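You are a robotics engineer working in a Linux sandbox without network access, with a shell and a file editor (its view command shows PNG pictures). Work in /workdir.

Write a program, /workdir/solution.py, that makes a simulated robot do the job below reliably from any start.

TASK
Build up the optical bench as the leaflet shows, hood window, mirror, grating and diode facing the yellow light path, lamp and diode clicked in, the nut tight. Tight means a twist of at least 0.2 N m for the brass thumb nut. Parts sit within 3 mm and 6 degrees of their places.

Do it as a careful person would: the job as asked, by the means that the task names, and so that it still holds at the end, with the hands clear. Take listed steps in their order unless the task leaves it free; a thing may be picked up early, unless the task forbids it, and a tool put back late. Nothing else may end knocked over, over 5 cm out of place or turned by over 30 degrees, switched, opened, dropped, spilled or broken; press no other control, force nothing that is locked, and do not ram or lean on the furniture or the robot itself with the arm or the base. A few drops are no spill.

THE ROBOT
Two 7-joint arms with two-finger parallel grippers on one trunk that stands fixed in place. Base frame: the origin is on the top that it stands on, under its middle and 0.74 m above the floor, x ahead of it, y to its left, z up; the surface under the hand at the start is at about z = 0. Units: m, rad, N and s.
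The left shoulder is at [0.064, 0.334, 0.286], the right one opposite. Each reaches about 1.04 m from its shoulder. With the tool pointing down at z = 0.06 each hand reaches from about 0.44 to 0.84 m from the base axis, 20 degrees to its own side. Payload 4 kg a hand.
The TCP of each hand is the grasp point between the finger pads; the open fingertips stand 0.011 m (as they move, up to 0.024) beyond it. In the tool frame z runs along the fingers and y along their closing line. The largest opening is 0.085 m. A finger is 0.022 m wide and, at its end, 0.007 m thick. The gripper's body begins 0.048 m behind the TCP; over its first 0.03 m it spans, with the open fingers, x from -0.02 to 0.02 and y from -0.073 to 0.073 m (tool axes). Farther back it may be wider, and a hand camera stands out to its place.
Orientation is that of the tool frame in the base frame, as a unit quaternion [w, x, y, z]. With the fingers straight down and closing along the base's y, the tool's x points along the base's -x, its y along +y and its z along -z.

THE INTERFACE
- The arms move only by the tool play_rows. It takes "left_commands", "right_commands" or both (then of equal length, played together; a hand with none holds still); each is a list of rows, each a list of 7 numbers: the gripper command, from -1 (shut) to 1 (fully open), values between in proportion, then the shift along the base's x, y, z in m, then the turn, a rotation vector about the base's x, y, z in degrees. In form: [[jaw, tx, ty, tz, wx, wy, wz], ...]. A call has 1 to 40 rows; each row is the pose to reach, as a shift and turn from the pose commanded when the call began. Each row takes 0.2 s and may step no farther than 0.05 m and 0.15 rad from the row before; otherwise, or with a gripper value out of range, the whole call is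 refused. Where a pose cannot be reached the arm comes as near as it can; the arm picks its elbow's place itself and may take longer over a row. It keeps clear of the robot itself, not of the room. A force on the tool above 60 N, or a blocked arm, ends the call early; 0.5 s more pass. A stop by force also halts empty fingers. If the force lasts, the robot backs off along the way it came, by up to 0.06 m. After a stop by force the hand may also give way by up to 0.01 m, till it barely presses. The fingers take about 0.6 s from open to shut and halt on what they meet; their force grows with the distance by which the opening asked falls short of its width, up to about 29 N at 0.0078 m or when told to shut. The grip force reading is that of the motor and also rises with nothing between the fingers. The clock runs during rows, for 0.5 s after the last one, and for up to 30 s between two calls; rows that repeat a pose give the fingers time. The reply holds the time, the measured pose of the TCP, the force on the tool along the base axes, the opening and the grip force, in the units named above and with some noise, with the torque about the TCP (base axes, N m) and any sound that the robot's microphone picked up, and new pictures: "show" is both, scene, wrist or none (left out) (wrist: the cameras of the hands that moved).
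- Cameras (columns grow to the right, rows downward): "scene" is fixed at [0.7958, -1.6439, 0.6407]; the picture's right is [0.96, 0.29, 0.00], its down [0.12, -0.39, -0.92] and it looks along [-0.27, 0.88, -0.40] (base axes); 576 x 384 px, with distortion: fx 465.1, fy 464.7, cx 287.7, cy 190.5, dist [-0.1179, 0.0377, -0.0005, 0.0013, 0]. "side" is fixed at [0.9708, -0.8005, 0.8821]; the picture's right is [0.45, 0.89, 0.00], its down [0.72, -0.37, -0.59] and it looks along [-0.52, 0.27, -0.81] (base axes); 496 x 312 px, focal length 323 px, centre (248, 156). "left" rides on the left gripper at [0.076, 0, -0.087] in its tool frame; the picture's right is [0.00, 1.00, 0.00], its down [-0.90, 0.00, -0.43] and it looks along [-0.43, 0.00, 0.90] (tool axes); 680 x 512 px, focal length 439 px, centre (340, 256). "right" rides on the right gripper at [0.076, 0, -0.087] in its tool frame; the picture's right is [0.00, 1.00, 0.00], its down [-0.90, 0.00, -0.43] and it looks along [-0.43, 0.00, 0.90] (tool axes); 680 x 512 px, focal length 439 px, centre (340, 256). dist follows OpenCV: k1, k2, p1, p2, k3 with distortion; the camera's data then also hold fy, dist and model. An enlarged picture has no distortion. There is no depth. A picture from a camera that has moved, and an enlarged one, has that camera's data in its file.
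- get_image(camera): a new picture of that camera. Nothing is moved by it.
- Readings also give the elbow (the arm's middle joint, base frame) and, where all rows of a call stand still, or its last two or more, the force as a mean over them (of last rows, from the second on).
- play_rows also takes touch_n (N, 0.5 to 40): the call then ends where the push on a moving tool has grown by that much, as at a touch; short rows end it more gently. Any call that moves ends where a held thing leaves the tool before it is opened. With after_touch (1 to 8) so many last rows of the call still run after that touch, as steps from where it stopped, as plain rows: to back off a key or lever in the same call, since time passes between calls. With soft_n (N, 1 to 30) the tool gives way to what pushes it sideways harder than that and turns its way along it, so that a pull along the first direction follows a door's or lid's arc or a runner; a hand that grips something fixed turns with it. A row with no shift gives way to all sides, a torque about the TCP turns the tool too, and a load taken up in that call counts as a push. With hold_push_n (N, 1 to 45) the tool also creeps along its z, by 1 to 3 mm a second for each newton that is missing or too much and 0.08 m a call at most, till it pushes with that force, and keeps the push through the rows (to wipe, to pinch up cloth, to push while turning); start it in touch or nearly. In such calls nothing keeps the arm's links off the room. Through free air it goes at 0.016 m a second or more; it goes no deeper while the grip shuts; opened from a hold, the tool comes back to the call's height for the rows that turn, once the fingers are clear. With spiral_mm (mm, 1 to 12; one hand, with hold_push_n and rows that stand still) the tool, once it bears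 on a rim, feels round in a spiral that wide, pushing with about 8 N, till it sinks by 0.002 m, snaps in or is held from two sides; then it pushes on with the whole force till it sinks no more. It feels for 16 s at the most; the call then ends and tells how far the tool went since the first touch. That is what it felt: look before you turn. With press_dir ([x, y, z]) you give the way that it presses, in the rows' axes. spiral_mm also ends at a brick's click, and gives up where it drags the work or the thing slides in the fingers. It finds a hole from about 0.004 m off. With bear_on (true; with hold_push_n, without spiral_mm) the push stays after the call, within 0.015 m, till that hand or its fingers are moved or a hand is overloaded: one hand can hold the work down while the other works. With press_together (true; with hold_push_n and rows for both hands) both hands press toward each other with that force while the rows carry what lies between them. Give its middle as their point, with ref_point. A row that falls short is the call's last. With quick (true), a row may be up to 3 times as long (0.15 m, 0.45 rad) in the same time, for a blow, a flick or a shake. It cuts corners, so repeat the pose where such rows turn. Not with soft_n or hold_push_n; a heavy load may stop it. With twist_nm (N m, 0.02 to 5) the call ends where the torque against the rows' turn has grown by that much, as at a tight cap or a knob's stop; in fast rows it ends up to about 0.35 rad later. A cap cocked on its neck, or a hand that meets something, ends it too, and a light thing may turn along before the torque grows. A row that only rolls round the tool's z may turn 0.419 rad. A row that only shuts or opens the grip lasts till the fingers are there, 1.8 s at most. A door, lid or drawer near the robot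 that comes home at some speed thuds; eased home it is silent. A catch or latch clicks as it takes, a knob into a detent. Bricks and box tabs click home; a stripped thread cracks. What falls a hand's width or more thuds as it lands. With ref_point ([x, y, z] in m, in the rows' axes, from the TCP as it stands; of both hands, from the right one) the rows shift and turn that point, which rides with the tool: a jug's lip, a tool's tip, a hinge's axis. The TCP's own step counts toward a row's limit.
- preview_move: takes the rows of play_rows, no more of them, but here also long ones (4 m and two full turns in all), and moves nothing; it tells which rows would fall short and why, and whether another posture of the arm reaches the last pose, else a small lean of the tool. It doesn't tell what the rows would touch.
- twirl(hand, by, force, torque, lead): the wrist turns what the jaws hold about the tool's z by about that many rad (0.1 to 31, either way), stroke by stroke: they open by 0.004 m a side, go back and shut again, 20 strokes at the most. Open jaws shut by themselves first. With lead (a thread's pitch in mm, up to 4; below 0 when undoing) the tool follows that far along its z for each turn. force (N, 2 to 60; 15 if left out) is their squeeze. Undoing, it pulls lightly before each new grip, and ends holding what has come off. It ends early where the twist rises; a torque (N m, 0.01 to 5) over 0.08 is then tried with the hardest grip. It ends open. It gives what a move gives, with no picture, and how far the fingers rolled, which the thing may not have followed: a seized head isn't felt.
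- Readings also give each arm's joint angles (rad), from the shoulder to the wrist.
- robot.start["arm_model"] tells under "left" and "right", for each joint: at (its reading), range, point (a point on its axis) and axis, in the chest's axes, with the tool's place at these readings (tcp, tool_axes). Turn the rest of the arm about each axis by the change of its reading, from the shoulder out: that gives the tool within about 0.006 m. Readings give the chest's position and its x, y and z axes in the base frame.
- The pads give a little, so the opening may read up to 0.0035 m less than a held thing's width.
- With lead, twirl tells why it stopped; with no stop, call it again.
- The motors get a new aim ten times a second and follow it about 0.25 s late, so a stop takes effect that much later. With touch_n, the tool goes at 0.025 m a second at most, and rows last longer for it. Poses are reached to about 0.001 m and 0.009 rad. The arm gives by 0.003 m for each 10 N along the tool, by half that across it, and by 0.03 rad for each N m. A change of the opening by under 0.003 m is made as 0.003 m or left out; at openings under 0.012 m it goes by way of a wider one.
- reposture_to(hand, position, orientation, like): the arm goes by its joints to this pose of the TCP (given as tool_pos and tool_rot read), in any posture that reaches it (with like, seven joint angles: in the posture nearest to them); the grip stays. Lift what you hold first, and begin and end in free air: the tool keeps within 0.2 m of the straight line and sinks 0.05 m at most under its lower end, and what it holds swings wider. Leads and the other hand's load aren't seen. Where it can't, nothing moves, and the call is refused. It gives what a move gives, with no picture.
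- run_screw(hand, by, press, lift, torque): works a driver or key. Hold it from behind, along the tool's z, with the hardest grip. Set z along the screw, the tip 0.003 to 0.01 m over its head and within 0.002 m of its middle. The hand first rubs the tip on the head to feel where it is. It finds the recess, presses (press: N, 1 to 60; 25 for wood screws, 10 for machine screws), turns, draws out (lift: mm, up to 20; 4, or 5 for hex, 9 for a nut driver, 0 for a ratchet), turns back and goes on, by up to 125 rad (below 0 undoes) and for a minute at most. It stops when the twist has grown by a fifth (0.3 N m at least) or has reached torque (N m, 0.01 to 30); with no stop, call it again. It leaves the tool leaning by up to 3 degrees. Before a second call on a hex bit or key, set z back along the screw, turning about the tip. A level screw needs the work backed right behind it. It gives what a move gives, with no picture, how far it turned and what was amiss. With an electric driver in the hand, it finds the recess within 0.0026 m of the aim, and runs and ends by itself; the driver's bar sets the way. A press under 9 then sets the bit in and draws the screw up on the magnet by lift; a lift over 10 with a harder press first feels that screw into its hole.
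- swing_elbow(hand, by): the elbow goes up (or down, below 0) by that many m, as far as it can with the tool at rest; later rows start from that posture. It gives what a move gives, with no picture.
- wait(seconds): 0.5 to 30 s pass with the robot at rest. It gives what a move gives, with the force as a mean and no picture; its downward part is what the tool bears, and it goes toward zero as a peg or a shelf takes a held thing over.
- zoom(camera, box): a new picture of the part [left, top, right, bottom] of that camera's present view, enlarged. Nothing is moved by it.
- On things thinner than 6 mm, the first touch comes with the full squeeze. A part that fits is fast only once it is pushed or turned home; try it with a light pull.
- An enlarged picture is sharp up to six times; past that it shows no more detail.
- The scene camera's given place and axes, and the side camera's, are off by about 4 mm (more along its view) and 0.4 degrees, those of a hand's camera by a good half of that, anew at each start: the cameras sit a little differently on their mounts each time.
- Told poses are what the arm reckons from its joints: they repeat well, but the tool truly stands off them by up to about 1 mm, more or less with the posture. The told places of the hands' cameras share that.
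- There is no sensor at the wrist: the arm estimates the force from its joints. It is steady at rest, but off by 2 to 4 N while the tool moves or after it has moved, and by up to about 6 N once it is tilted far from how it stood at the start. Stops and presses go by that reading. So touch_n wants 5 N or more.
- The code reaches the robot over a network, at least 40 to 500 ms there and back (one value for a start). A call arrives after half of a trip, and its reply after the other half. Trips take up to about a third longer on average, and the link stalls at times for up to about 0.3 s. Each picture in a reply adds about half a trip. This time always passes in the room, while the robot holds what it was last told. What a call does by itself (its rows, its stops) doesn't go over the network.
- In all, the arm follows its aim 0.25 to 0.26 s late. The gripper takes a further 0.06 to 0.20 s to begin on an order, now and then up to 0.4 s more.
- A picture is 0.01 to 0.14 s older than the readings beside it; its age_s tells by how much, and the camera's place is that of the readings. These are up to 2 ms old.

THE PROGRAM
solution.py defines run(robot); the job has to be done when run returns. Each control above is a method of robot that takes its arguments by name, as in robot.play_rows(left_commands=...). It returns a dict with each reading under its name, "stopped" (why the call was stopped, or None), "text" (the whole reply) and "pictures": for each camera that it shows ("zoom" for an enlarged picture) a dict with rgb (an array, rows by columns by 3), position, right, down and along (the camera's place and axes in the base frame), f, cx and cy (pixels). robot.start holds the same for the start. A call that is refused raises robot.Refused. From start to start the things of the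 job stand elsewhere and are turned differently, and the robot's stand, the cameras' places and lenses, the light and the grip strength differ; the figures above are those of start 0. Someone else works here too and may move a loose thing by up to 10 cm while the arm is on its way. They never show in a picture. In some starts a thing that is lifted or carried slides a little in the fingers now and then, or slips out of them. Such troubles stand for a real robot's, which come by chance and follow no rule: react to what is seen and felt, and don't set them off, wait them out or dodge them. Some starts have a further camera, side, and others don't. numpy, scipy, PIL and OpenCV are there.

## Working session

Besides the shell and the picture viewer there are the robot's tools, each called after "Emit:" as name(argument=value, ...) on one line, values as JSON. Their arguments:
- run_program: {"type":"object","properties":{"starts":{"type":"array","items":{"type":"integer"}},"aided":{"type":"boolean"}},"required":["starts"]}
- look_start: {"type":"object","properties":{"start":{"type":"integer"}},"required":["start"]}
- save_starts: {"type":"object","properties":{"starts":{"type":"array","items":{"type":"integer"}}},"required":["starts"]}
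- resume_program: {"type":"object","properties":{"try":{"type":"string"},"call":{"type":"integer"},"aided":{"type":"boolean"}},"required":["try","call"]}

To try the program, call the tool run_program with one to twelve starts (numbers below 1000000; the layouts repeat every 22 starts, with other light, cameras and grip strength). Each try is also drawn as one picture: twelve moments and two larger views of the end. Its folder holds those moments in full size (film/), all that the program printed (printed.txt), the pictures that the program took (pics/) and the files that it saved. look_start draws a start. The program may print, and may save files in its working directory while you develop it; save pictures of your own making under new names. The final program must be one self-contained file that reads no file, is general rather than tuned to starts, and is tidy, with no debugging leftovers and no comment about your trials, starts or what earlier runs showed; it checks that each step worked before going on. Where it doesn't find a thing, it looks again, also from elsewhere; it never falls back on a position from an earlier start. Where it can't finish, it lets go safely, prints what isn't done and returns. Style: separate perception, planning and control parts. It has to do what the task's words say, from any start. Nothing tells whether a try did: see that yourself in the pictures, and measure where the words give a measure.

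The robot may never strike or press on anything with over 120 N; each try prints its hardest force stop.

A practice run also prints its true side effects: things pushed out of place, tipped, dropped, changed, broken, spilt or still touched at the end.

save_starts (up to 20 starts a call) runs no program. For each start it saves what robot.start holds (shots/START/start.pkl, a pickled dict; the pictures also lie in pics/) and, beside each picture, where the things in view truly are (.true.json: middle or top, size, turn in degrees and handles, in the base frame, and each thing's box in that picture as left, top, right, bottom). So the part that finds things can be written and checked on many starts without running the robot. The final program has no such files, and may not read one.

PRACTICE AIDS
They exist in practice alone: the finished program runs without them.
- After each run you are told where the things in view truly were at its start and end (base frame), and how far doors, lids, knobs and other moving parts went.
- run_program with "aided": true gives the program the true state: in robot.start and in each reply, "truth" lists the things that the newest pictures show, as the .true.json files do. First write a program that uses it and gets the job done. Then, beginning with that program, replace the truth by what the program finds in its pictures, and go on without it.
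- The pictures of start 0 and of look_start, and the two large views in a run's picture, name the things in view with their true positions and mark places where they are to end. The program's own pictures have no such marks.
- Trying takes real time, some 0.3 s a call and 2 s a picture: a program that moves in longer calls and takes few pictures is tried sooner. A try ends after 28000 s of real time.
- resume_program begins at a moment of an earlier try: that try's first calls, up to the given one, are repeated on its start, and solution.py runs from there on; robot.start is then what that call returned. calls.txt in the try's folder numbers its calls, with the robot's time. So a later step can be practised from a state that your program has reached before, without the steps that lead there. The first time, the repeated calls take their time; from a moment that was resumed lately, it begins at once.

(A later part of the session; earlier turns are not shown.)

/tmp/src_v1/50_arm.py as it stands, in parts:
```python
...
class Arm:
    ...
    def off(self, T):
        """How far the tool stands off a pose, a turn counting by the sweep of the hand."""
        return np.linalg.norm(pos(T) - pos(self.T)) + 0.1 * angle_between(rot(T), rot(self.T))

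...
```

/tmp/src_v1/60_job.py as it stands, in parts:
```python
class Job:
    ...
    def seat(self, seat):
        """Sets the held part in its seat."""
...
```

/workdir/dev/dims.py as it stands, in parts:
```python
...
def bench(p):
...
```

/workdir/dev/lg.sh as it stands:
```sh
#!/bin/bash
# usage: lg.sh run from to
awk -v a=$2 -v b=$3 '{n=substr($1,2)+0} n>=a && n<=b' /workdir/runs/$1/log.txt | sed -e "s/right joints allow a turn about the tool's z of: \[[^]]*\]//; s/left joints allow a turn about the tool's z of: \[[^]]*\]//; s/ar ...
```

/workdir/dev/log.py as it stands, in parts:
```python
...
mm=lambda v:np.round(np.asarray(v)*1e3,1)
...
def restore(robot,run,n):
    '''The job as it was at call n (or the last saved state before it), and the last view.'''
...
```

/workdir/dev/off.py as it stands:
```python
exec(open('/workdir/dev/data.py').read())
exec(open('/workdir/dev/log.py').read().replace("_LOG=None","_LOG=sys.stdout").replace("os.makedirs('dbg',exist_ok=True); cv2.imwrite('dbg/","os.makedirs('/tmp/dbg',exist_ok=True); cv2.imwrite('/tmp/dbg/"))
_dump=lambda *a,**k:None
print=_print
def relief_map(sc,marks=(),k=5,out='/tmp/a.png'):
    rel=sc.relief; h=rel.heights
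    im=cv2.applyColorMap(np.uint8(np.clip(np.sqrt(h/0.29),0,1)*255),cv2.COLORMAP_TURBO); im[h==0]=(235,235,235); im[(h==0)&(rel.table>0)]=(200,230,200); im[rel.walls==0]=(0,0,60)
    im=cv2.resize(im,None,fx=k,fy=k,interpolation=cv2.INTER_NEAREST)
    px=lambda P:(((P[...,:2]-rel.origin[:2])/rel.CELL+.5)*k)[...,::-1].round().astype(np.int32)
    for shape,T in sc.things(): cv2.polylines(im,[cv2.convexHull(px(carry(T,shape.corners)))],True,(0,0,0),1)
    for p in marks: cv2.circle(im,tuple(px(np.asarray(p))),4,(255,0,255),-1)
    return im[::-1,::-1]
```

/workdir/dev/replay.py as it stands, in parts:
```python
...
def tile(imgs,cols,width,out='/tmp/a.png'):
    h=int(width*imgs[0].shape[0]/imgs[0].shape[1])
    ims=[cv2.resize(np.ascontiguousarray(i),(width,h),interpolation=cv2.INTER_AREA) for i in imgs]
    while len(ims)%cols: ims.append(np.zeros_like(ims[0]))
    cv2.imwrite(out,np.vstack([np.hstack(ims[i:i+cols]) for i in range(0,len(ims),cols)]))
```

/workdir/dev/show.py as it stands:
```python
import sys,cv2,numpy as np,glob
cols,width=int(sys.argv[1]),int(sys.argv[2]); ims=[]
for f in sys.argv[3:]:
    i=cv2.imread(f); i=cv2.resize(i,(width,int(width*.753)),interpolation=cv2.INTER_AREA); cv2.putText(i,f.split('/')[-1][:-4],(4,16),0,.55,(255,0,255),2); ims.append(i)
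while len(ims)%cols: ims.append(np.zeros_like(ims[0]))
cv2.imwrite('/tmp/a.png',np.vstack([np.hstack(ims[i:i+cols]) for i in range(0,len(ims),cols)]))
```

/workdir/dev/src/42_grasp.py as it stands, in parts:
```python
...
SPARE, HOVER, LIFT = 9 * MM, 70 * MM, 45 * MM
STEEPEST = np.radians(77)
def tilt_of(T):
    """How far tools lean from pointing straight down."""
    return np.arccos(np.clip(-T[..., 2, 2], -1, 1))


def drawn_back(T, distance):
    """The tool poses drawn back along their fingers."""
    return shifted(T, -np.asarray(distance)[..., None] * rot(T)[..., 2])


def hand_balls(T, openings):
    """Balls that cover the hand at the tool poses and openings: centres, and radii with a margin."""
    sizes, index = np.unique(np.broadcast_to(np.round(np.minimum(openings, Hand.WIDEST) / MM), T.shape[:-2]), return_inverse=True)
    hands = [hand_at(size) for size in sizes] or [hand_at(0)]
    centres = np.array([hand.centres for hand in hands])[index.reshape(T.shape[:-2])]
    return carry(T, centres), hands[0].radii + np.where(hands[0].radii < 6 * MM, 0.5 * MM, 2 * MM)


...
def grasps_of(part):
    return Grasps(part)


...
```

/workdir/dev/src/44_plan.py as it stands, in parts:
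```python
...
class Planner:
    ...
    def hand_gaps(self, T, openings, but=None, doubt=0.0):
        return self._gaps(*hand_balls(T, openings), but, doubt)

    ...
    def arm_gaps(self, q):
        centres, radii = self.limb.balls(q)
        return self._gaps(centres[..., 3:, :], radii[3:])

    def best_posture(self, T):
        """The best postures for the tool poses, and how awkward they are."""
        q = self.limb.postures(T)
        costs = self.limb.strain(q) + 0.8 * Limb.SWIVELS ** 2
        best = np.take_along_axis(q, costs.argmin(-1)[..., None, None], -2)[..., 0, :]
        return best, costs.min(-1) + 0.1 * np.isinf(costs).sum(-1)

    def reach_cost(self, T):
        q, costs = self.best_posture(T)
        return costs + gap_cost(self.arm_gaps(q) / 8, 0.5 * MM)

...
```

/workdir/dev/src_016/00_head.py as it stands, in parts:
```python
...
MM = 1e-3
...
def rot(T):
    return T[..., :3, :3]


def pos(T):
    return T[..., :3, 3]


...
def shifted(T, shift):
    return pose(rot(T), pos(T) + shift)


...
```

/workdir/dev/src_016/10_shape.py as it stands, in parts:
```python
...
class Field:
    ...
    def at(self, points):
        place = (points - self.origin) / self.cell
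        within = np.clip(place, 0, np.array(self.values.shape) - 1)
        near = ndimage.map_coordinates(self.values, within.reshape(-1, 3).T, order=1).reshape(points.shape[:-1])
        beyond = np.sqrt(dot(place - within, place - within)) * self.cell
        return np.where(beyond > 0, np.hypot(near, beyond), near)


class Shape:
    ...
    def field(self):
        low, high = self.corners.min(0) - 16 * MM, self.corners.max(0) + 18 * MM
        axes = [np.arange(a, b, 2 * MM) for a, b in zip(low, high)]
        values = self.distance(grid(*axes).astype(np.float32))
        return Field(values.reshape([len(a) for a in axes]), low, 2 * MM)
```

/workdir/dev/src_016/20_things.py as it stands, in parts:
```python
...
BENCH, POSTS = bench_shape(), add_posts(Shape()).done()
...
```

```bash
cd /workdir; cat > /tmp/t9.py <<'E'
exec(open('/workdir/dev/off.py').read())
job,v=restore(None,'017_start37',356); pl,sc=job.planner,job.scene
g=grasps_of(DIODE); seat=sc.bench@DIODE.seat; print(mm(pos(seat)),pl.limb.shoulder)
T=seat@g.T; ok=np.flatnonzero(tilt_of(T)<STEEPEST); T=T[ok]; w=g.width[ok]
hg=np.min([pl.hand_gaps(shifted(drawn_back(T,b),u*Z),w+sp,DIODE) for b,u,sp in ((0,0,SPARE),(0,0,0),(HOVER,0,SPARE),(0,.028,0))],0)
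rc=[pl.reach_cost(t) for t in (T,drawn_back(T,HOVER),shifted(T,.028*Z))]
bp=pl.best_posture(T)
print(len(T),(hg>.5*MM).sum(),[np.isfinite(r).sum() for r in rc],np.isfinite(bp[1]).sum())
both=(hg>.5*MM)&np.isfinite(sum(rc)); print(both.sum())
ways=np.round(rot(T)[:,:,2],2)
for u in np.unique(np.column_stack([ways,np.round(rot(T)[:,:,0],1)])[np.isfinite(bp[1])],axis=0):
    k=(np.column_stack([ways,np.round(rot(T)[:,:,0],1)])==u).all(1)
    print(u,'n',k.sum(),'hand gap %.1f'%(1e3*hg[k].max()),'reach',[round(r[k].min(),1) for r in rc],'post %.1f'%bp[1][k].min(),'armgap %.0f'%(1e3*pl.arm_gaps(bp[0][k]).max()))
E
OMP_NUM_THREADS=1 python3 /tmp/t9.py | head -90; python3 dev/show.py 1 1400 runs/017_start37/film.png
```

```text
[ 160.9 -328.3   14.8] [ 0.06 -0.33  0.29]
2187 18 [np.int64(647), np.int64(768), np.int64(643)] 829
0
[-0.96 -0.13 -0.26 -0.3  -0.    1.  ] n 4 hand gap -48.6 reach [np.float64(inf), np.float64(inf), np.float64(inf)] post 0.4 armgap -58
[-0.96 -0.13 -0.26  0.3   0.   -1.  ] n 4 hand gap -48.6 reach [np.float64(inf), np.float64(inf), np.float64(inf)] post 0.0 armgap -58
[-0.92 -0.12 -0.38 -0.4  -0.    0.9 ] n 5 hand gap -47.6 reach [np.float64(inf), np.float64(inf), np.float64(inf)] post 0.4 armgap -58
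[-0.92 -0.12 -0.38  0.4   0.   -0.9 ] n 5 hand gap -47.6 reach [np.float64(inf), np.float64(inf), np.float64(inf)] post 0.0 armgap -58
[-0.86 -0.11 -0.5  -0.5  -0.1   0.9 ] n 7 hand gap -47.6 reach [np.float64(inf), np.float64(inf), np.float64(inf)] post 0.4 armgap -58
[-0.86 -0.11 -0.5   0.5   0.1  -0.9 ] n 7 hand gap -47.6 reach [np.float64(inf), np.float64(inf), np.float64(inf)] post 0.0 armgap -58
[-0.79 -0.1  -0.61 -0.6  -0.1   0.8 ] n 10 hand gap -47.6 reach [np.float64(inf), np.float64(inf), np.float64(inf)] post 0.3 armgap -58
[-0.79 -0.1  -0.61  0.6   0.1  -0.8 ] n 10 hand gap -47.6 reach [np.float64(inf), np.float64(inf), np.float64(inf)] post 0.0 armgap -58
[-0.7  -0.09 -0.71 -0.7  -0.1   0.7 ] n 8 hand gap -31.7 reach [np.float64(inf), np.float64(inf), np.float64(inf)] post 0.3 armgap -56
[-0.7  -0.09 -0.71  0.7   0.1  -0.7 ] n 8 hand gap -31.7 reach [np.float64(inf), np.float64(inf), np.float64(inf)] post 0.0 armgap -52
[-0.67  0.42 -0.61 -0.2  -0.9  -0.4 ] n 1 hand gap -16.1 reach [np.float64(0.4), np.float64(inf), np.float64(0.3)] post 0.0 armgap 8
[-0.67  0.42 -0.61  0.2   0.9   0.4 ] n 1 hand gap -16.1 reach [np.float64(0.5), np.float64(inf), np.float64(0.3)] post 0.1 armgap 8
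[-0.64  0.53 -0.56 -0.3  -0.8  -0.4 ] n 2 hand gap -16.4 reach [np.float64(0.4), np.float64(inf), np.float64(0.4)] post 0.0 armgap 8
[-0.64  0.53 -0.56  0.3   0.8   0.4 ] n 2 hand gap -16.4 reach [np.float64(0.5), np.float64(inf), np.float64(0.5)] post 0.1 armgap 8
[-0.6  -0.08 -0.79 -0.8  -0.1   0.6 ] n 13 hand gap -5.1 reach [np.float64(inf), np.float64(0.3), np.float64(0.6)] post 0.2 armgap -1
[-0.6  -0.08 -0.79  0.8   0.1  -0.6 ] n 13 hand gap -5.1 reach [np.float64(inf), np.float64(0.0), np.float64(0.2)] post 0.0 armgap -7
[-0.59  0.64 -0.5  -0.4  -0.8  -0.5 ] n 1 hand gap -24.4 reach [np.float64(0.1), np.float64(inf), np.float64(0.0)] post 0.0 armgap 18
[-0.59  0.64 -0.5   0.4   0.8   0.5 ] n 1 hand gap -13.0 reach [np.float64(0.2), np.float64(inf), np.float64(0.1)] post 0.1 armgap 18
[-0.53  0.73 -0.43 -0.5  -0.7  -0.6 ] n 3 hand gap -22.8 reach [np.float64(0.0), np.float64(inf), np.float64(0.0)] post 0.0 armgap 25
[-0.53  0.73 -0.43  0.5   0.7   0.6 ] n 2 hand gap -18.7 reach [np.float64(0.1), np.float64(inf), np.float64(0.1)] post 0.1 armgap 25
[-0.51  0.07 -0.86 -0.1   1.    0.1 ] n 2 hand gap -3.2 reach [np.float64(0.5), np.float64(0.0), np.float64(0.3)] post 0.5 armgap 40
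[-0.51  0.07 -0.86  0.1  -1.   -0.1 ] n 2 hand gap -3.2 reach [np.float64(0.4), np.float64(0.0), np.float64(0.3)] post 0.4 armgap 40
[-0.51  0.19 -0.84 -0.   -1.   -0.2 ] n 2 hand gap -8.0 reach [np.float64(0.3), np.float64(0.0), np.float64(0.3)] post 0.3 armgap 45
[-0.51  0.19 -0.84  0.    1.    0.2 ] n 2 hand gap -8.0 reach [np.float64(0.4), np.float64(0.1), np.float64(0.4)] post 0.4 armgap 45
[-0.51  0.32 -0.8  -0.1  -0.9  -0.3 ] n 2 hand gap -11.1 reach [np.float64(0.2), np.float64(0.0), np.float64(0.2)] post 0.2 armgap 62
[-0.51  0.32 -0.8   0.1   0.9   0.3 ] n 2 hand gap -11.1 reach [np.float64(0.3), np.float64(0.1), np.float64(0.3)] post 0.3 armgap 62
[-0.5  -0.06 -0.87 -0.9  -0.1   0.5 ] n 15 hand gap 0.2 reach [np.float64(0.4), np.float64(0.3), np.float64(0.4)] post 0.4 armgap 46
[-0.5  -0.06 -0.87 -0.1   1.    0.  ] n 2 hand gap -9.8 reach [np.float64(0.4), np.float64(0.1), np.float64(0.4)] post 0.4 armgap 32
[-0.5  -0.06 -0.87  0.1  -1.   -0.  ] n 2 hand gap -9.8 reach [np.float64(0.4), np.float64(0.1), np.float64(0.4)] post 0.4 armgap 32
[-0.5  -0.06 -0.87  0.9   0.1  -0.5 ] n 15 hand gap 0.2 reach [np.float64(0.2), np.float64(0.0), np.float64(0.2)] post 0.2 armgap 39
[-0.49  0.44 -0.75 -0.1  -0.9  -0.4 ] n 3 hand gap -11.9 reach [np.float64(0.1), np.float64(0.0), np.float64(0.1)] post 0.1 armgap 64
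[-0.49  0.44 -0.75  0.1   0.9   0.4 ] n 3 hand gap -11.9 reach [np.float64(0.3), np.float64(0.1), np.float64(0.3)] post 0.3 armgap 64
[-0.47 -0.19 -0.86 -0.2   1.   -0.1 ] n 1 hand gap -13.2 reach [np.float64(0.5), np.float64(0.1), np.float64(0.4)] post 0.5 armgap 35
[-0.47 -0.19 -0.86  0.2  -1.    0.1 ] n 1 hand gap -13.2 reach [np.float64(0.5), np.float64(0.1), np.float64(0.4)] post 0.5 armgap 35
[-0.47  0.55 -0.69 -0.2  -0.8  -0.5 ] n 2 hand gap -11.8 reach [np.float64(0.0), np.float64(0.0), np.float64(0.0)] post 0.0 armgap 61
[-0.47  0.55 -0.69  0.2   0.8   0.5 ] n 2 hand gap -11.8 reach [np.float64(0.2), np.float64(0.2), np.float64(0.2)] post 0.2 armgap 61
[-0.46  0.81 -0.35 -0.5  -0.6  -0.6 ] n 3 hand gap -18.0 reach [np.float64(0.0), np.float64(inf), np.float64(0.0)] post 0.0 armgap 25
[-0.46  0.81 -0.35  0.5   0.6   0.6 ] n 3 hand gap -21.4 reach [np.float64(0.1), np.float64(inf), np.float64(0.1)] post 0.1 armgap 25
[-0.44  0.66 -0.61 -0.3  -0.7  -0.6 ] n 2 hand gap -22.3 reach [np.float64(0.0), np.float64(0.0), np.float64(0.0)] post 0.0 armgap 75
[-0.44  0.66 -0.61  0.3   0.7   0.6 ] n 2 hand gap -10.9 reach [np.float64(0.2), np.float64(0.2), np.float64(0.2)] post 0.2 armgap 75
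[-0.4   0.75 -0.53 -0.3  -0.7  -0.7 ] n 3 hand gap -24.0 reach [np.float64(0.0), np.float64(0.0), np.float64(0.0)] post 0.0 armgap 72
[-0.4   0.75 -0.53  0.3   0.7   0.7 ] n 2 hand gap -12.3 reach [np.float64(0.2), np.float64(0.2), np.float64(0.2)] post 0.2 armgap 72
[-0.39  0.88 -0.27 -0.6  -0.5  -0.7 ] n 2 hand gap -23.1 reach [np.float64(0.3), np.float64(inf), np.float64(0.0)] post 0.0 armgap 11
[-0.39  0.88 -0.27  0.6   0.5   0.7 ] n 2 hand gap -28.4 reach [np.float64(0.4), np.float64(inf), np.float64(0.1)] post 0.1 armgap 11
[-0.36  0.83 -0.43 -0.4  -0.6  -0.7 ] n 2 hand gap -22.1 reach [np.float64(0.0), np.float64(0.0), np.float64(0.0)] post 0.0 armgap 50
[-0.36  0.83 -0.43  0.4   0.6   0.7 ] n 2 hand gap -19.5 reach [np.float64(0.1), np.float64(0.2), np.float64(0.1)] post 0.1 armgap 50
[-0.31  0.89 -0.33 -0.4  -0.4  -0.8 ] n 4 hand gap -26.6 reach [np.float64(0.0), np.float64(0.0), np.float64(0.0)] post 0.0 armgap 35
[-0.31  0.89 -0.33  0.4   0.4   0.8 ] n 5 hand gap -29.1 reach [np.float64(0.1), np.float64(0.2), np.float64(0.1)] post 0.1 armgap 35
[-0.28  0.58 -0.77 -0.1  -0.8  -0.6 ] n 2 hand gap -5.5 reach [np.float64(0.3), np.float64(0.0), np.float64(0.3)] post 0.3 armgap 111
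[-0.28  0.58 -0.77  0.1   0.8   0.6 ] n 2 hand gap -5.1 reach [np.float64(0.4), np.float64(0.2), np.float64(0.5)] post 0.4 armgap 111
[-0.27  0.68 -0.68 -0.1  -0.7  -0.7 ] n 2 hand gap -20.3 reach [np.float64(0.1), np.float64(0.0), np.float64(0.1)] post 0.1 armgap 108
[-0.27  0.68 -0.68  0.1   0.7   0.7 ] n 2 hand gap -3.6 reach [np.float64(0.2), np.float64(0.2), np.float64(0.2)] post 0.2 armgap 108
[-0.26  0.77 -0.59 -0.1  -0.6  -0.8 ] n 3 hand gap -23.8 reach [np.float64(0.0), np.float64(0.0), np.float64(0.0)] post 0.0 armgap 106
[-0.26  0.77 -0.59  0.1   0.6   0.8 ] n 2 hand gap -6.2 reach [np.float64(0.2), np.float64(0.3), np.float64(0.2)] post 0.2 armgap 105
[-0.24  0.84 -0.48 -0.2  -0.5  -0.8 ] n 2 hand gap -22.1 reach [np.float64(0.0), np.float64(0.0), np.float64(0.0)] post 0.0 armgap 83
[-0.24  0.84 -0.48  0.2   0.5   0.8 ] n 2 hand gap -19.5 reach [np.float64(0.2), np.float64(0.3), np.float64(0.2)] post 0.2 armgap 87
[-0.22  0.9  -0.37 -0.2  -0.4  -0.9 ] n 5 hand gap -23.3 reach [np.float64(0.0), np.float64(0.0), np.float64(0.0)] post 0.0 armgap 62
[-0.22  0.9  -0.37  0.2   0.4   0.9 ] n 6 hand gap -29.9 reach [np.float64(0.2), np.float64(0.3), np.float64(0.2)] post 0.2 armgap 65
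[-0.19  0.95 -0.25 -0.2  -0.3  -0.9 ] n 3 hand gap -29.9 reach [np.float64(0.1), np.float64(0.0), np.float64(0.0)] post 0.0 armgap 16
[-0.19  0.95 -0.25  0.2   0.3   0.9 ] n 3 hand gap -30.2 reach [np.float64(0.2), np.float64(0.3), np.float64(0.2)] post 0.2 armgap 20
[-0.13  0.96 -0.26  0.   -0.3  -1.  ] n 30 hand gap -31.4 reach [np.float64(0.0), np.float64(0.0), np.float64(0.0)] post 0.0 armgap 20
[-0.13  0.96 -0.26 -0.    0.3   1.  ] n 30 hand gap -23.8 reach [np.float64(0.5), np.float64(0.4), np.float64(0.3)] post 0.3 armgap 16
[-0.12  0.92 -0.38  0.   -0.4  -0.9 ] n 33 hand gap -22.9 reach [np.float64(0.0), np.float64(0.0), np.float64(0.0)] post 0.0 armgap 83
[-0.12  0.92 -0.38 -0.    0.4   0.9 ] n 37 hand gap -14.5 reach [np.float64(0.2), np.float64(0.3), np.float64(0.3)] post 0.2 armgap 80
[-0.11  0.86 -0.5  -0.1   0.5   0.9 ] n 39 hand gap -11.0 reach [np.float64(0.2), np.float64(0.3), np.float64(0.2)] post 0.2 armgap 103
[-0.11  0.86 -0.5   0.1  -0.5  -0.9 ] n 33 hand gap -21.8 reach [np.float64(0.0), np.float64(0.0), np.float64(0.0)] post 0.0 armgap 104
[-0.1   0.79 -0.61 -0.1   0.6   0.8 ] n 40 hand gap -2.2 reach [np.float64(0.3), np.float64(0.2), np.float64(0.3)] post 0.3 armgap 106
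[-0.1   0.79 -0.61  0.1  -0.6  -0.8 ] n 39 hand gap -19.7 reach [np.float64(0.1), np.float64(0.0), np.float64(0.1)] post 0.1 armgap 107
[-0.09  0.7  -0.71 -0.1   0.7   0.7 ] n 39 hand gap -1.5 reach [np.float64(0.5), np.float64(0.2), np.float64(0.6)] post 0.5 armgap 109
[-0.09  0.7  -0.71  0.1  -0.7  -0.7 ] n 39 hand gap -6.0 reach [np.float64(0.4), np.float64(0.0), np.float64(0.4)] post 0.4 armgap 110
[-0.06  0.97 -0.25 -0.3   0.2   0.9 ] n 3 hand gap -30.3 reach [np.float64(0.4), np.float64(0.2), np.float64(0.2)] post 0.2 armgap 14
[-0.06  0.97 -0.25  0.3  -0.2  -0.9 ] n 3 hand gap -29.9 reach [np.float64(0.1), np.float64(0.0), np.float64(0.0)] post 0.0 armgap 17
[-0.02  0.93 -0.37 -0.3   0.3   0.9 ] n 6 hand gap -29.2 reach [np.float64(0.2), np.float64(0.2), np.float64(0.2)] post 0.2 armgap 74
[-0.02  0.93 -0.37  0.3  -0.3  -0.9 ] n 5 hand gap -29.3 reach [np.float64(0.0), np.float64(0.0), np.float64(0.0)] post 0.0 armgap 77
[ 0.02  0.88 -0.48 -0.3   0.5   0.8 ] n 2 hand gap -23.1 reach [np.float64(0.2), np.float64(0.2), np.float64(0.2)] post 0.2 armgap 102
[ 0.02  0.88 -0.48  0.3  -0.5  -0.8 ] n 2 hand gap -27.3 reach [np.float64(0.0), np.float64(0.0), np.float64(0.0)] post 0.0 armgap 103
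[ 0.05  0.81 -0.59 -0.3   0.6   0.8 ] n 2 hand gap -9.1 reach [np.float64(0.3), np.float64(0.2), np.float64(0.3)] post 0.3 armgap 106
[ 0.05  0.81 -0.59  0.3  -0.6  -0.8 ] n 3 hand gap -23.1 reach [np.float64(0.2), np.float64(0.0), np.float64(0.2)] post 0.2 armgap 106
[ 0.07  0.94 -0.33 -0.5   0.3   0.8 ] n 5 hand gap -27.5 reach [np.float64(0.1), np.float64(0.1), np.float64(0.1)] post 0.1 armgap 64
[ 0.07  0.94 -0.33  0.5  -0.3  -0.8 ] n 4 hand gap -26.6 reach [np.float64(0.0), np.float64(0.0), np.float64(0.0)] post 0.0 armgap 64
[ 0.1  -0.79 -0.61 -0.1   0.6  -0.8 ] n 37 hand gap -12.6 reach [np.float64(0.5), np.float64(inf), np.float64(0.8)] post 0.3 armgap 41
[ 0.1  -0.79 -0.61  0.1  -0.6   0.8 ] n 38 hand gap -12.6 reach [np.float64(0.5), np.float64(inf), np.float64(0.6)] post 0.5 armgap 41
[ 0.11 -0.86 -0.5  -0.1   0.5  -0.9 ] n 30 hand gap -12.5 reach [np.float64(0.4), np.float64(inf), np.float64(0.5)] post 0.1 armgap 16
[ 0.11 -0.86 -0.5   0.1  -0.5   0.9 ] n 35 hand gap -12.5 reach [np.float64(0.4), np.float64(inf), np.float64(0.5)] post 0.3 armgap 22
[ 0.12 -0.92 -0.38  0.   -0.4   0.9 ] n 30 hand gap -11.3 reach [np.float64(0.5), np.float64(inf), np.float64(0.5)] post 0.2 armgap 12
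[ 0.12 -0.92 -0.38 -0.    0.4  -0.9 ] n 27 hand gap -22.5 reach [np.float64(0.4), np.float64(inf), np.float64(0.6)] post 0.0 armgap 9
[ 0.13 -0.96 -0.26  0.   -0.3   1.  ] n 23 hand gap -10.2 reach [np.float64(0.7), np.float64(1.1), np.float64(0.9)] post 0.2 armgap 7
```

View /tmp/a.png

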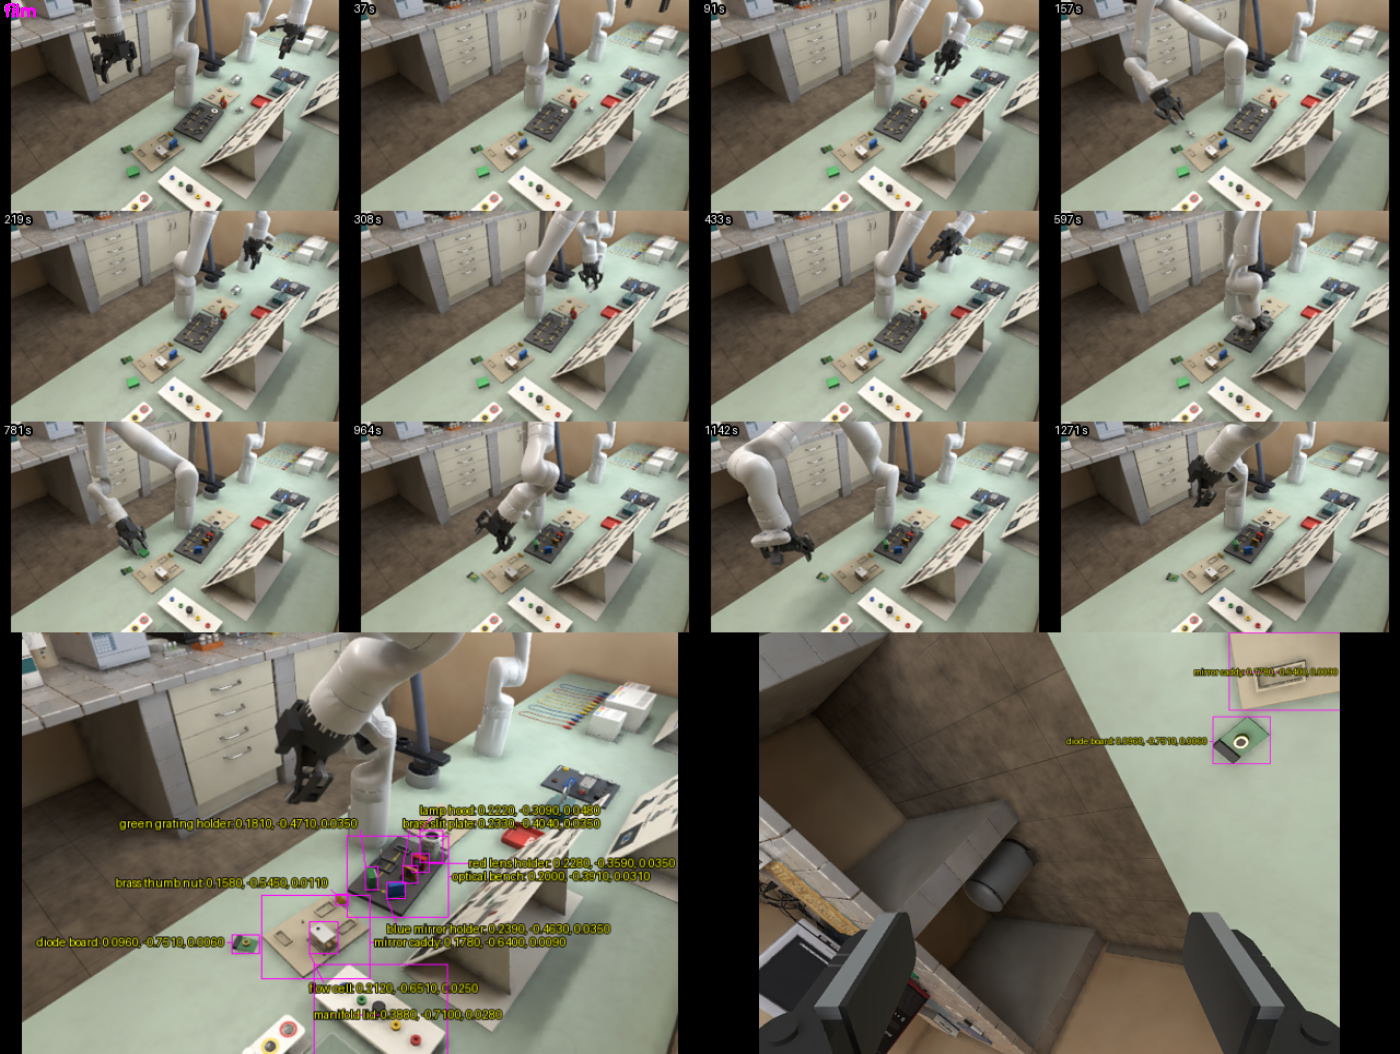

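```bash
cd /workdir; cat > /tmp/t9.py <<'E'
exec(open('/workdir/dev/off.py').read())
job,v=restore(None,'017_start37',356); pl,sc=job.planner,job.scene
def why(T,w):
    out={}
    for b,u,sp in ((0,0,SPARE),(0,0,0),(HOVER,0,SPARE),(0,.028,0),(.012,0,SPARE),(.03,0,SPARE)):
        c,r=hand_balls(shifted(drawn_back(T,b),u*Z),w+sp)
        d={'relief':sc.relief.field.at(c)-r,'fixed':np.where(r>.015,(np.linalg.norm(c[:,None]-pl.fixed[0],axis=-1)-pl.fixed[1]).min(1)-r,1),'bench':BENCH.field.at((c-pos(sc.bench))@rot(sc.bench))-r}
        for p,P in sc.poses.items():
            if p is not part: d[p.name]=p.shape.field.at((c-pos(P))@rot(P))-r
        for k,x in d.items():
            if x.min()<out.get(k,(.004,))[0]: out[k]=(x.min(),int(x.argmin()),b,u)
    return {k:(round(float(v[0])*1e3,1),*v[1:]) for k,v in out.items()}
for part in (DIODE,CELL,NUT):
  g=grasps_of(part); seats=sc.bench@part.seat@part.twins[::2]
  T=(seats[:,None]@g.T).reshape(-1,4,4); w=np.tile(g.width,len(seats)); ok=np.flatnonzero(tilt_of(T)<STEEPEST); ok=ok[np.isfinite(pl.best_posture(T[ok])[1])][:6000]; T=T[ok]; w=w[ok]
  hg=np.min([pl.hand_gaps(shifted(drawn_back(T,b),u*Z),w+sp,part,0.02) for b,u,sp in ((0,0,SPARE),(0,0,0),(HOVER,0,SPARE),(0,.028,0))],0)
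  rc=np.array([pl.reach_cost(t) for t in (T,drawn_back(T,HOVER),shifted(T,.028*Z))])
  seen=set(); print(part.name)
  for k in np.argsort(-hg):
    key=tuple(np.round(rot(T[k])[:,2],1))
    if key in seen or not np.isfinite(rc[0,k]): continue
    seen.add(key); print(rot(T[k])[:,2],'w%.0f'%(w[k]*1e3),'cost %.1f'%g.cost[ok[k]%len(g.cost)],rc[:,k],why(T[k],w[k]))
    if len(seen)>9: break
  sc.poses[part]=seats[0]
E
OMP_NUM_THREADS=1 python3 /tmp/t9.py | cut -c1-200
```

```text
diode
[-0.09  0.7  -0.71] w30 cost 2.8 [0.64 0.23 0.63] {'relief': (-3.8, 85, 0, 0)}
[-0.5  -0.06 -0.87] w2 cost 2.2 [0.36 0.02 0.29] {'hood': (0.2, 93, 0, 0)}
[ 0.12 -0.92 -0.38] w30 cost 1.6 [0.85  inf  inf] {'relief': (-12.2, 37, 0, 0), 'hood': (-0.3, 85, 0, 0)}
[ 0.11 -0.86 -0.5 ] w30 cost 2.6 [0.64  inf 0.67] {'relief': (-12.6, 37, 0, 0), 'hood': (-0.9, 85, 0, 0)}
[-0.1   0.79 -0.61] w30 cost 1.4 [0.38 0.22 0.4 ] {'relief': (-3.7, 85, 0, 0), 'bench': (2.1, 96, 0, 0), 'lens': (2.3, 31, 0, 0), 'grating': (-1.5, 104, 0.012, 0)}
[-0.51  0.07 -0.86] w14 cost 2.4 [0.49 0.04 0.34] {'hood': (-3.2, 37, 0, 0), 'lens': (-2.6, 31, 0, 0)}
[ 0.1  -0.79 -0.61] w30 cost 3.2 [0.51  inf 0.56] {'relief': (-12.8, 37, 0, 0), 'bench': (-3.4, 48, 0, 0), 'hood': (-3.5, 85, 0, 0)}
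[-0.27  0.68 -0.68] w14 cost 2.9 [0.23 0.21 0.24] {'lens': (-3.6, 37, 0, 0), 'grating': (1.8, 104, 0, 0)}
[-0.28  0.58 -0.77] w14 cost 2.9 [0.43 0.22 0.51] {'lens': (-5.1, 31, 0, 0)}
[-0.26  0.77 -0.59] w14 cost 3.8 [0.2  0.26 0.21] {'bench': (-0.2, 91, 0, 0), 'lens': (-5.3, 37, 0, 0), 'slit': (-1.4, 34, 0, 0), 'grating': (-6.2, 104, 0, 0)}
cell
[-0.5  -0.06 -0.87] w30 cost 2.2 [0.51 0.3  0.45] {}
[-0.6  -0.08 -0.79] w30 cost 5.9 [0.58 0.   0.12] {}
[-0.06  0.5  -0.87] w53 cost 5.0 [0.32 0.02 0.27] {}
[-0.09  0.7  -0.71] w53 cost 3.3 [0.03 0.   0.03] {}
[-0.08  0.6  -0.79] w53 cost 3.7 [0.13 0.   0.11] {}
[-0.1   0.79 -0.61] w53 cost 3.6 [0.23 0.34 0.23] {'grating': (3.6, 104, 0, 0)}
[-0.11  0.86 -0.5 ] w53 cost 3.7 [0.3  0.39 0.28] {'mirror': (2.8, 32, 0, 0), 'grating': (-1.4, 98, 0, 0)}
[-0.12  0.92 -0.38] w53 cost 3.6 [0.36 0.44 0.34] {'nut': (1.8, 104, 0.012, 0), 'mirror': (-5.1, 33, 0, 0), 'grating': (-6.2, 98, 0, 0), 'bench': (3.9, 66, 0, 0)}
[-0.13  0.96 -0.26] w44 cost 2.6 [0.41 0.65 0.39] {'bench': (2.5, 104, 0, 0), 'nut': (-5.1, 104, 0, 0), 'mirror': (-7.7, 32, 0, 0), 'grating': (-9.2, 43, 0, 0)}
[ 0.13 -0.96 -0.26] w44 cost 2.7 [0.41  inf 0.52] {'relief': (-16.1, 31, 0, 0), 'fixed': (-17.6, 100, 0, 0.028), 'bench': (-4.1, 104, 0, 0), 'diode': (-7.9, 91, 0, 0), 'lamp': (-8.4, 81, 0, 0), 'hood'
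nut
[-0.3   0.4  -0.87] w25 cost 3.5 [0.33 0.01 0.25] {}
[-0.46  0.19 -0.87] w25 cost 3.5 [0.33 0.01 0.25] {}
[-0.43  0.56 -0.71] w25 cost 4.1 [0. 0. 0.] {}
[-0.65  0.27 -0.71] w25 cost 4.1 [0.24 0.32 0.26] {}
[-0.09  0.7  -0.71] w25 cost 4.1 [0.21 0.3  0.2 ] {}
[ 0.27  0.65 -0.71] w25 cost 4.1 [0.46 0.28 0.44] {}
[-0.56  0.23 -0.79] w25 cost 2.8 [0.27 0.26 0.24] {}
[-0.37  0.48 -0.79] w25 cost 2.8 [0.08 0.   0.06] {}
[-0.6  -0.08 -0.79] w25 cost 2.8 [0.23 0.   0.18] {}
[-0.08  0.6  -0.79] w25 cost 2.8 [0.39 0.28 0.34] {}
```

```bash
cd /workdir; F='go q\|bench True\|held .* rot \[ *-\?0\. *-\?0\. *-\?0\. *\]'; dev/lg.sh 017_start30 108 165 150 | grep -v "$F" | cut -c1-130;  ls runs/017_start30/dbg | head -20 | tr '\n' ' '; cd runs/017_start30/dbg; python3 /workdir/dev/show.py 3 500 062_held.jpg 066_held.jpg 092_held.jpg 094_held.jpg 096_held.jpg 104_held.jpg
```

```text
[108]   move touch=8 off [-0.1 -0.5 12.4] F [ 0.6 -0.5  2.5] w21.6 the force on the tool changed 
[114]   move touch=8 off [ 0.8 -0.3 12. ] F [-0.3  1.4  1. ] w21.6 the force on the tool changed 
[117] PRINT Trying again: the lamp does not go into its seat.
[117] == free_hand t299
[120]   move touch=6 off [-0.9  0.   4.6] F [-2.   1.1  2.1] w21.6 the force on the tool changed 
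[121]   grip 35.0 -> 34.4 F [-1.7  1.3  1.5]
[122] == advance lamp t310
[122] == search lamp t310
[123]   grip 85.2 -> 84.8 F [ 1.8  3.1 -0.9]
[129] find lamp ([ 596.2, -524.5,   28. ]), [ 0., -0.,  1.])) 0.5s
[129] == advance lamp t318
[129] grasp lamp w26 sp9 cost 2.5 tilt 0/0 0.0s
[130]   grip 35.0 -> 34.7 F [-2.1 -0.9  0. ]
[132]  follow lamp True m0.81 [-0.8 -0.2  0. ] 0.0deg low -0.0 
[132] grasp lamp w26 sp9 cost 1.9 tilt 0/0 0.2s
[135]   move touch=8 off [ 0.7 -0.   0.3] F [ 1.4 -1.   1.3] w34.7 
[136]   grip 0.0 -> 25.6 F [ 0.4 -1.5  1.5]
[138] place lamp ('seat', 'tilt 0') 0.0s
[145]   move touch=8 off [ 0.3 -0.1 -0.1] F [ 0.8  0.6 -1.3] w25.6 
[148]   TEXT  | heard: snap
[149]   press True went [ 0.1  0.5 -1.7] F [4.2, 8.4, 11.4, -1.0]
[150]   grip 35.0 -> 34.4 F [ 0.1  0.1 -1.2]
[152] == advance hood t352
[152] grasp hood w45 sp9 cost 1.6 tilt 15/15 0.1s
[153]   grip 54.3 -> 54.4 F [ 0.3  0.9 -1.7]
[155]  follow hood True m1.07 [-0.3 -2.1  0. ] 0.3deg low 8.0 
[155] grasp hood w45 sp9 cost 0.9 tilt 15/15 0.2s
[158]   move touch=8 off [ 0.5 -0.1  0.5] F [-0.3 -0.9  2.4] w54.4 
[159]   grip 0.0 -> 44.5 F [-0.9 -0.9  2.4]
[161] place hood ('seat', 'tilt 15') 0.0s
037_review0.jpg 037_review1.jpg 037_review2.jpg 040_follow_lamp.jpg 046_held.jpg 049_held.jpg 056_follow_lamp.jpg 062_held.jpg 066_held.jpg 090_follow_cell.jpg 090_follow_diode.jpg 090_follow_grating.jpg 090_follow_hood.jpg 090_follow_lens.jpg 090_follow_mirror.jpg 090_follow_nut.jpg 090_follow_slit.jpg 092_held.jpg 094_held.jpg 096_held.jpg 
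```

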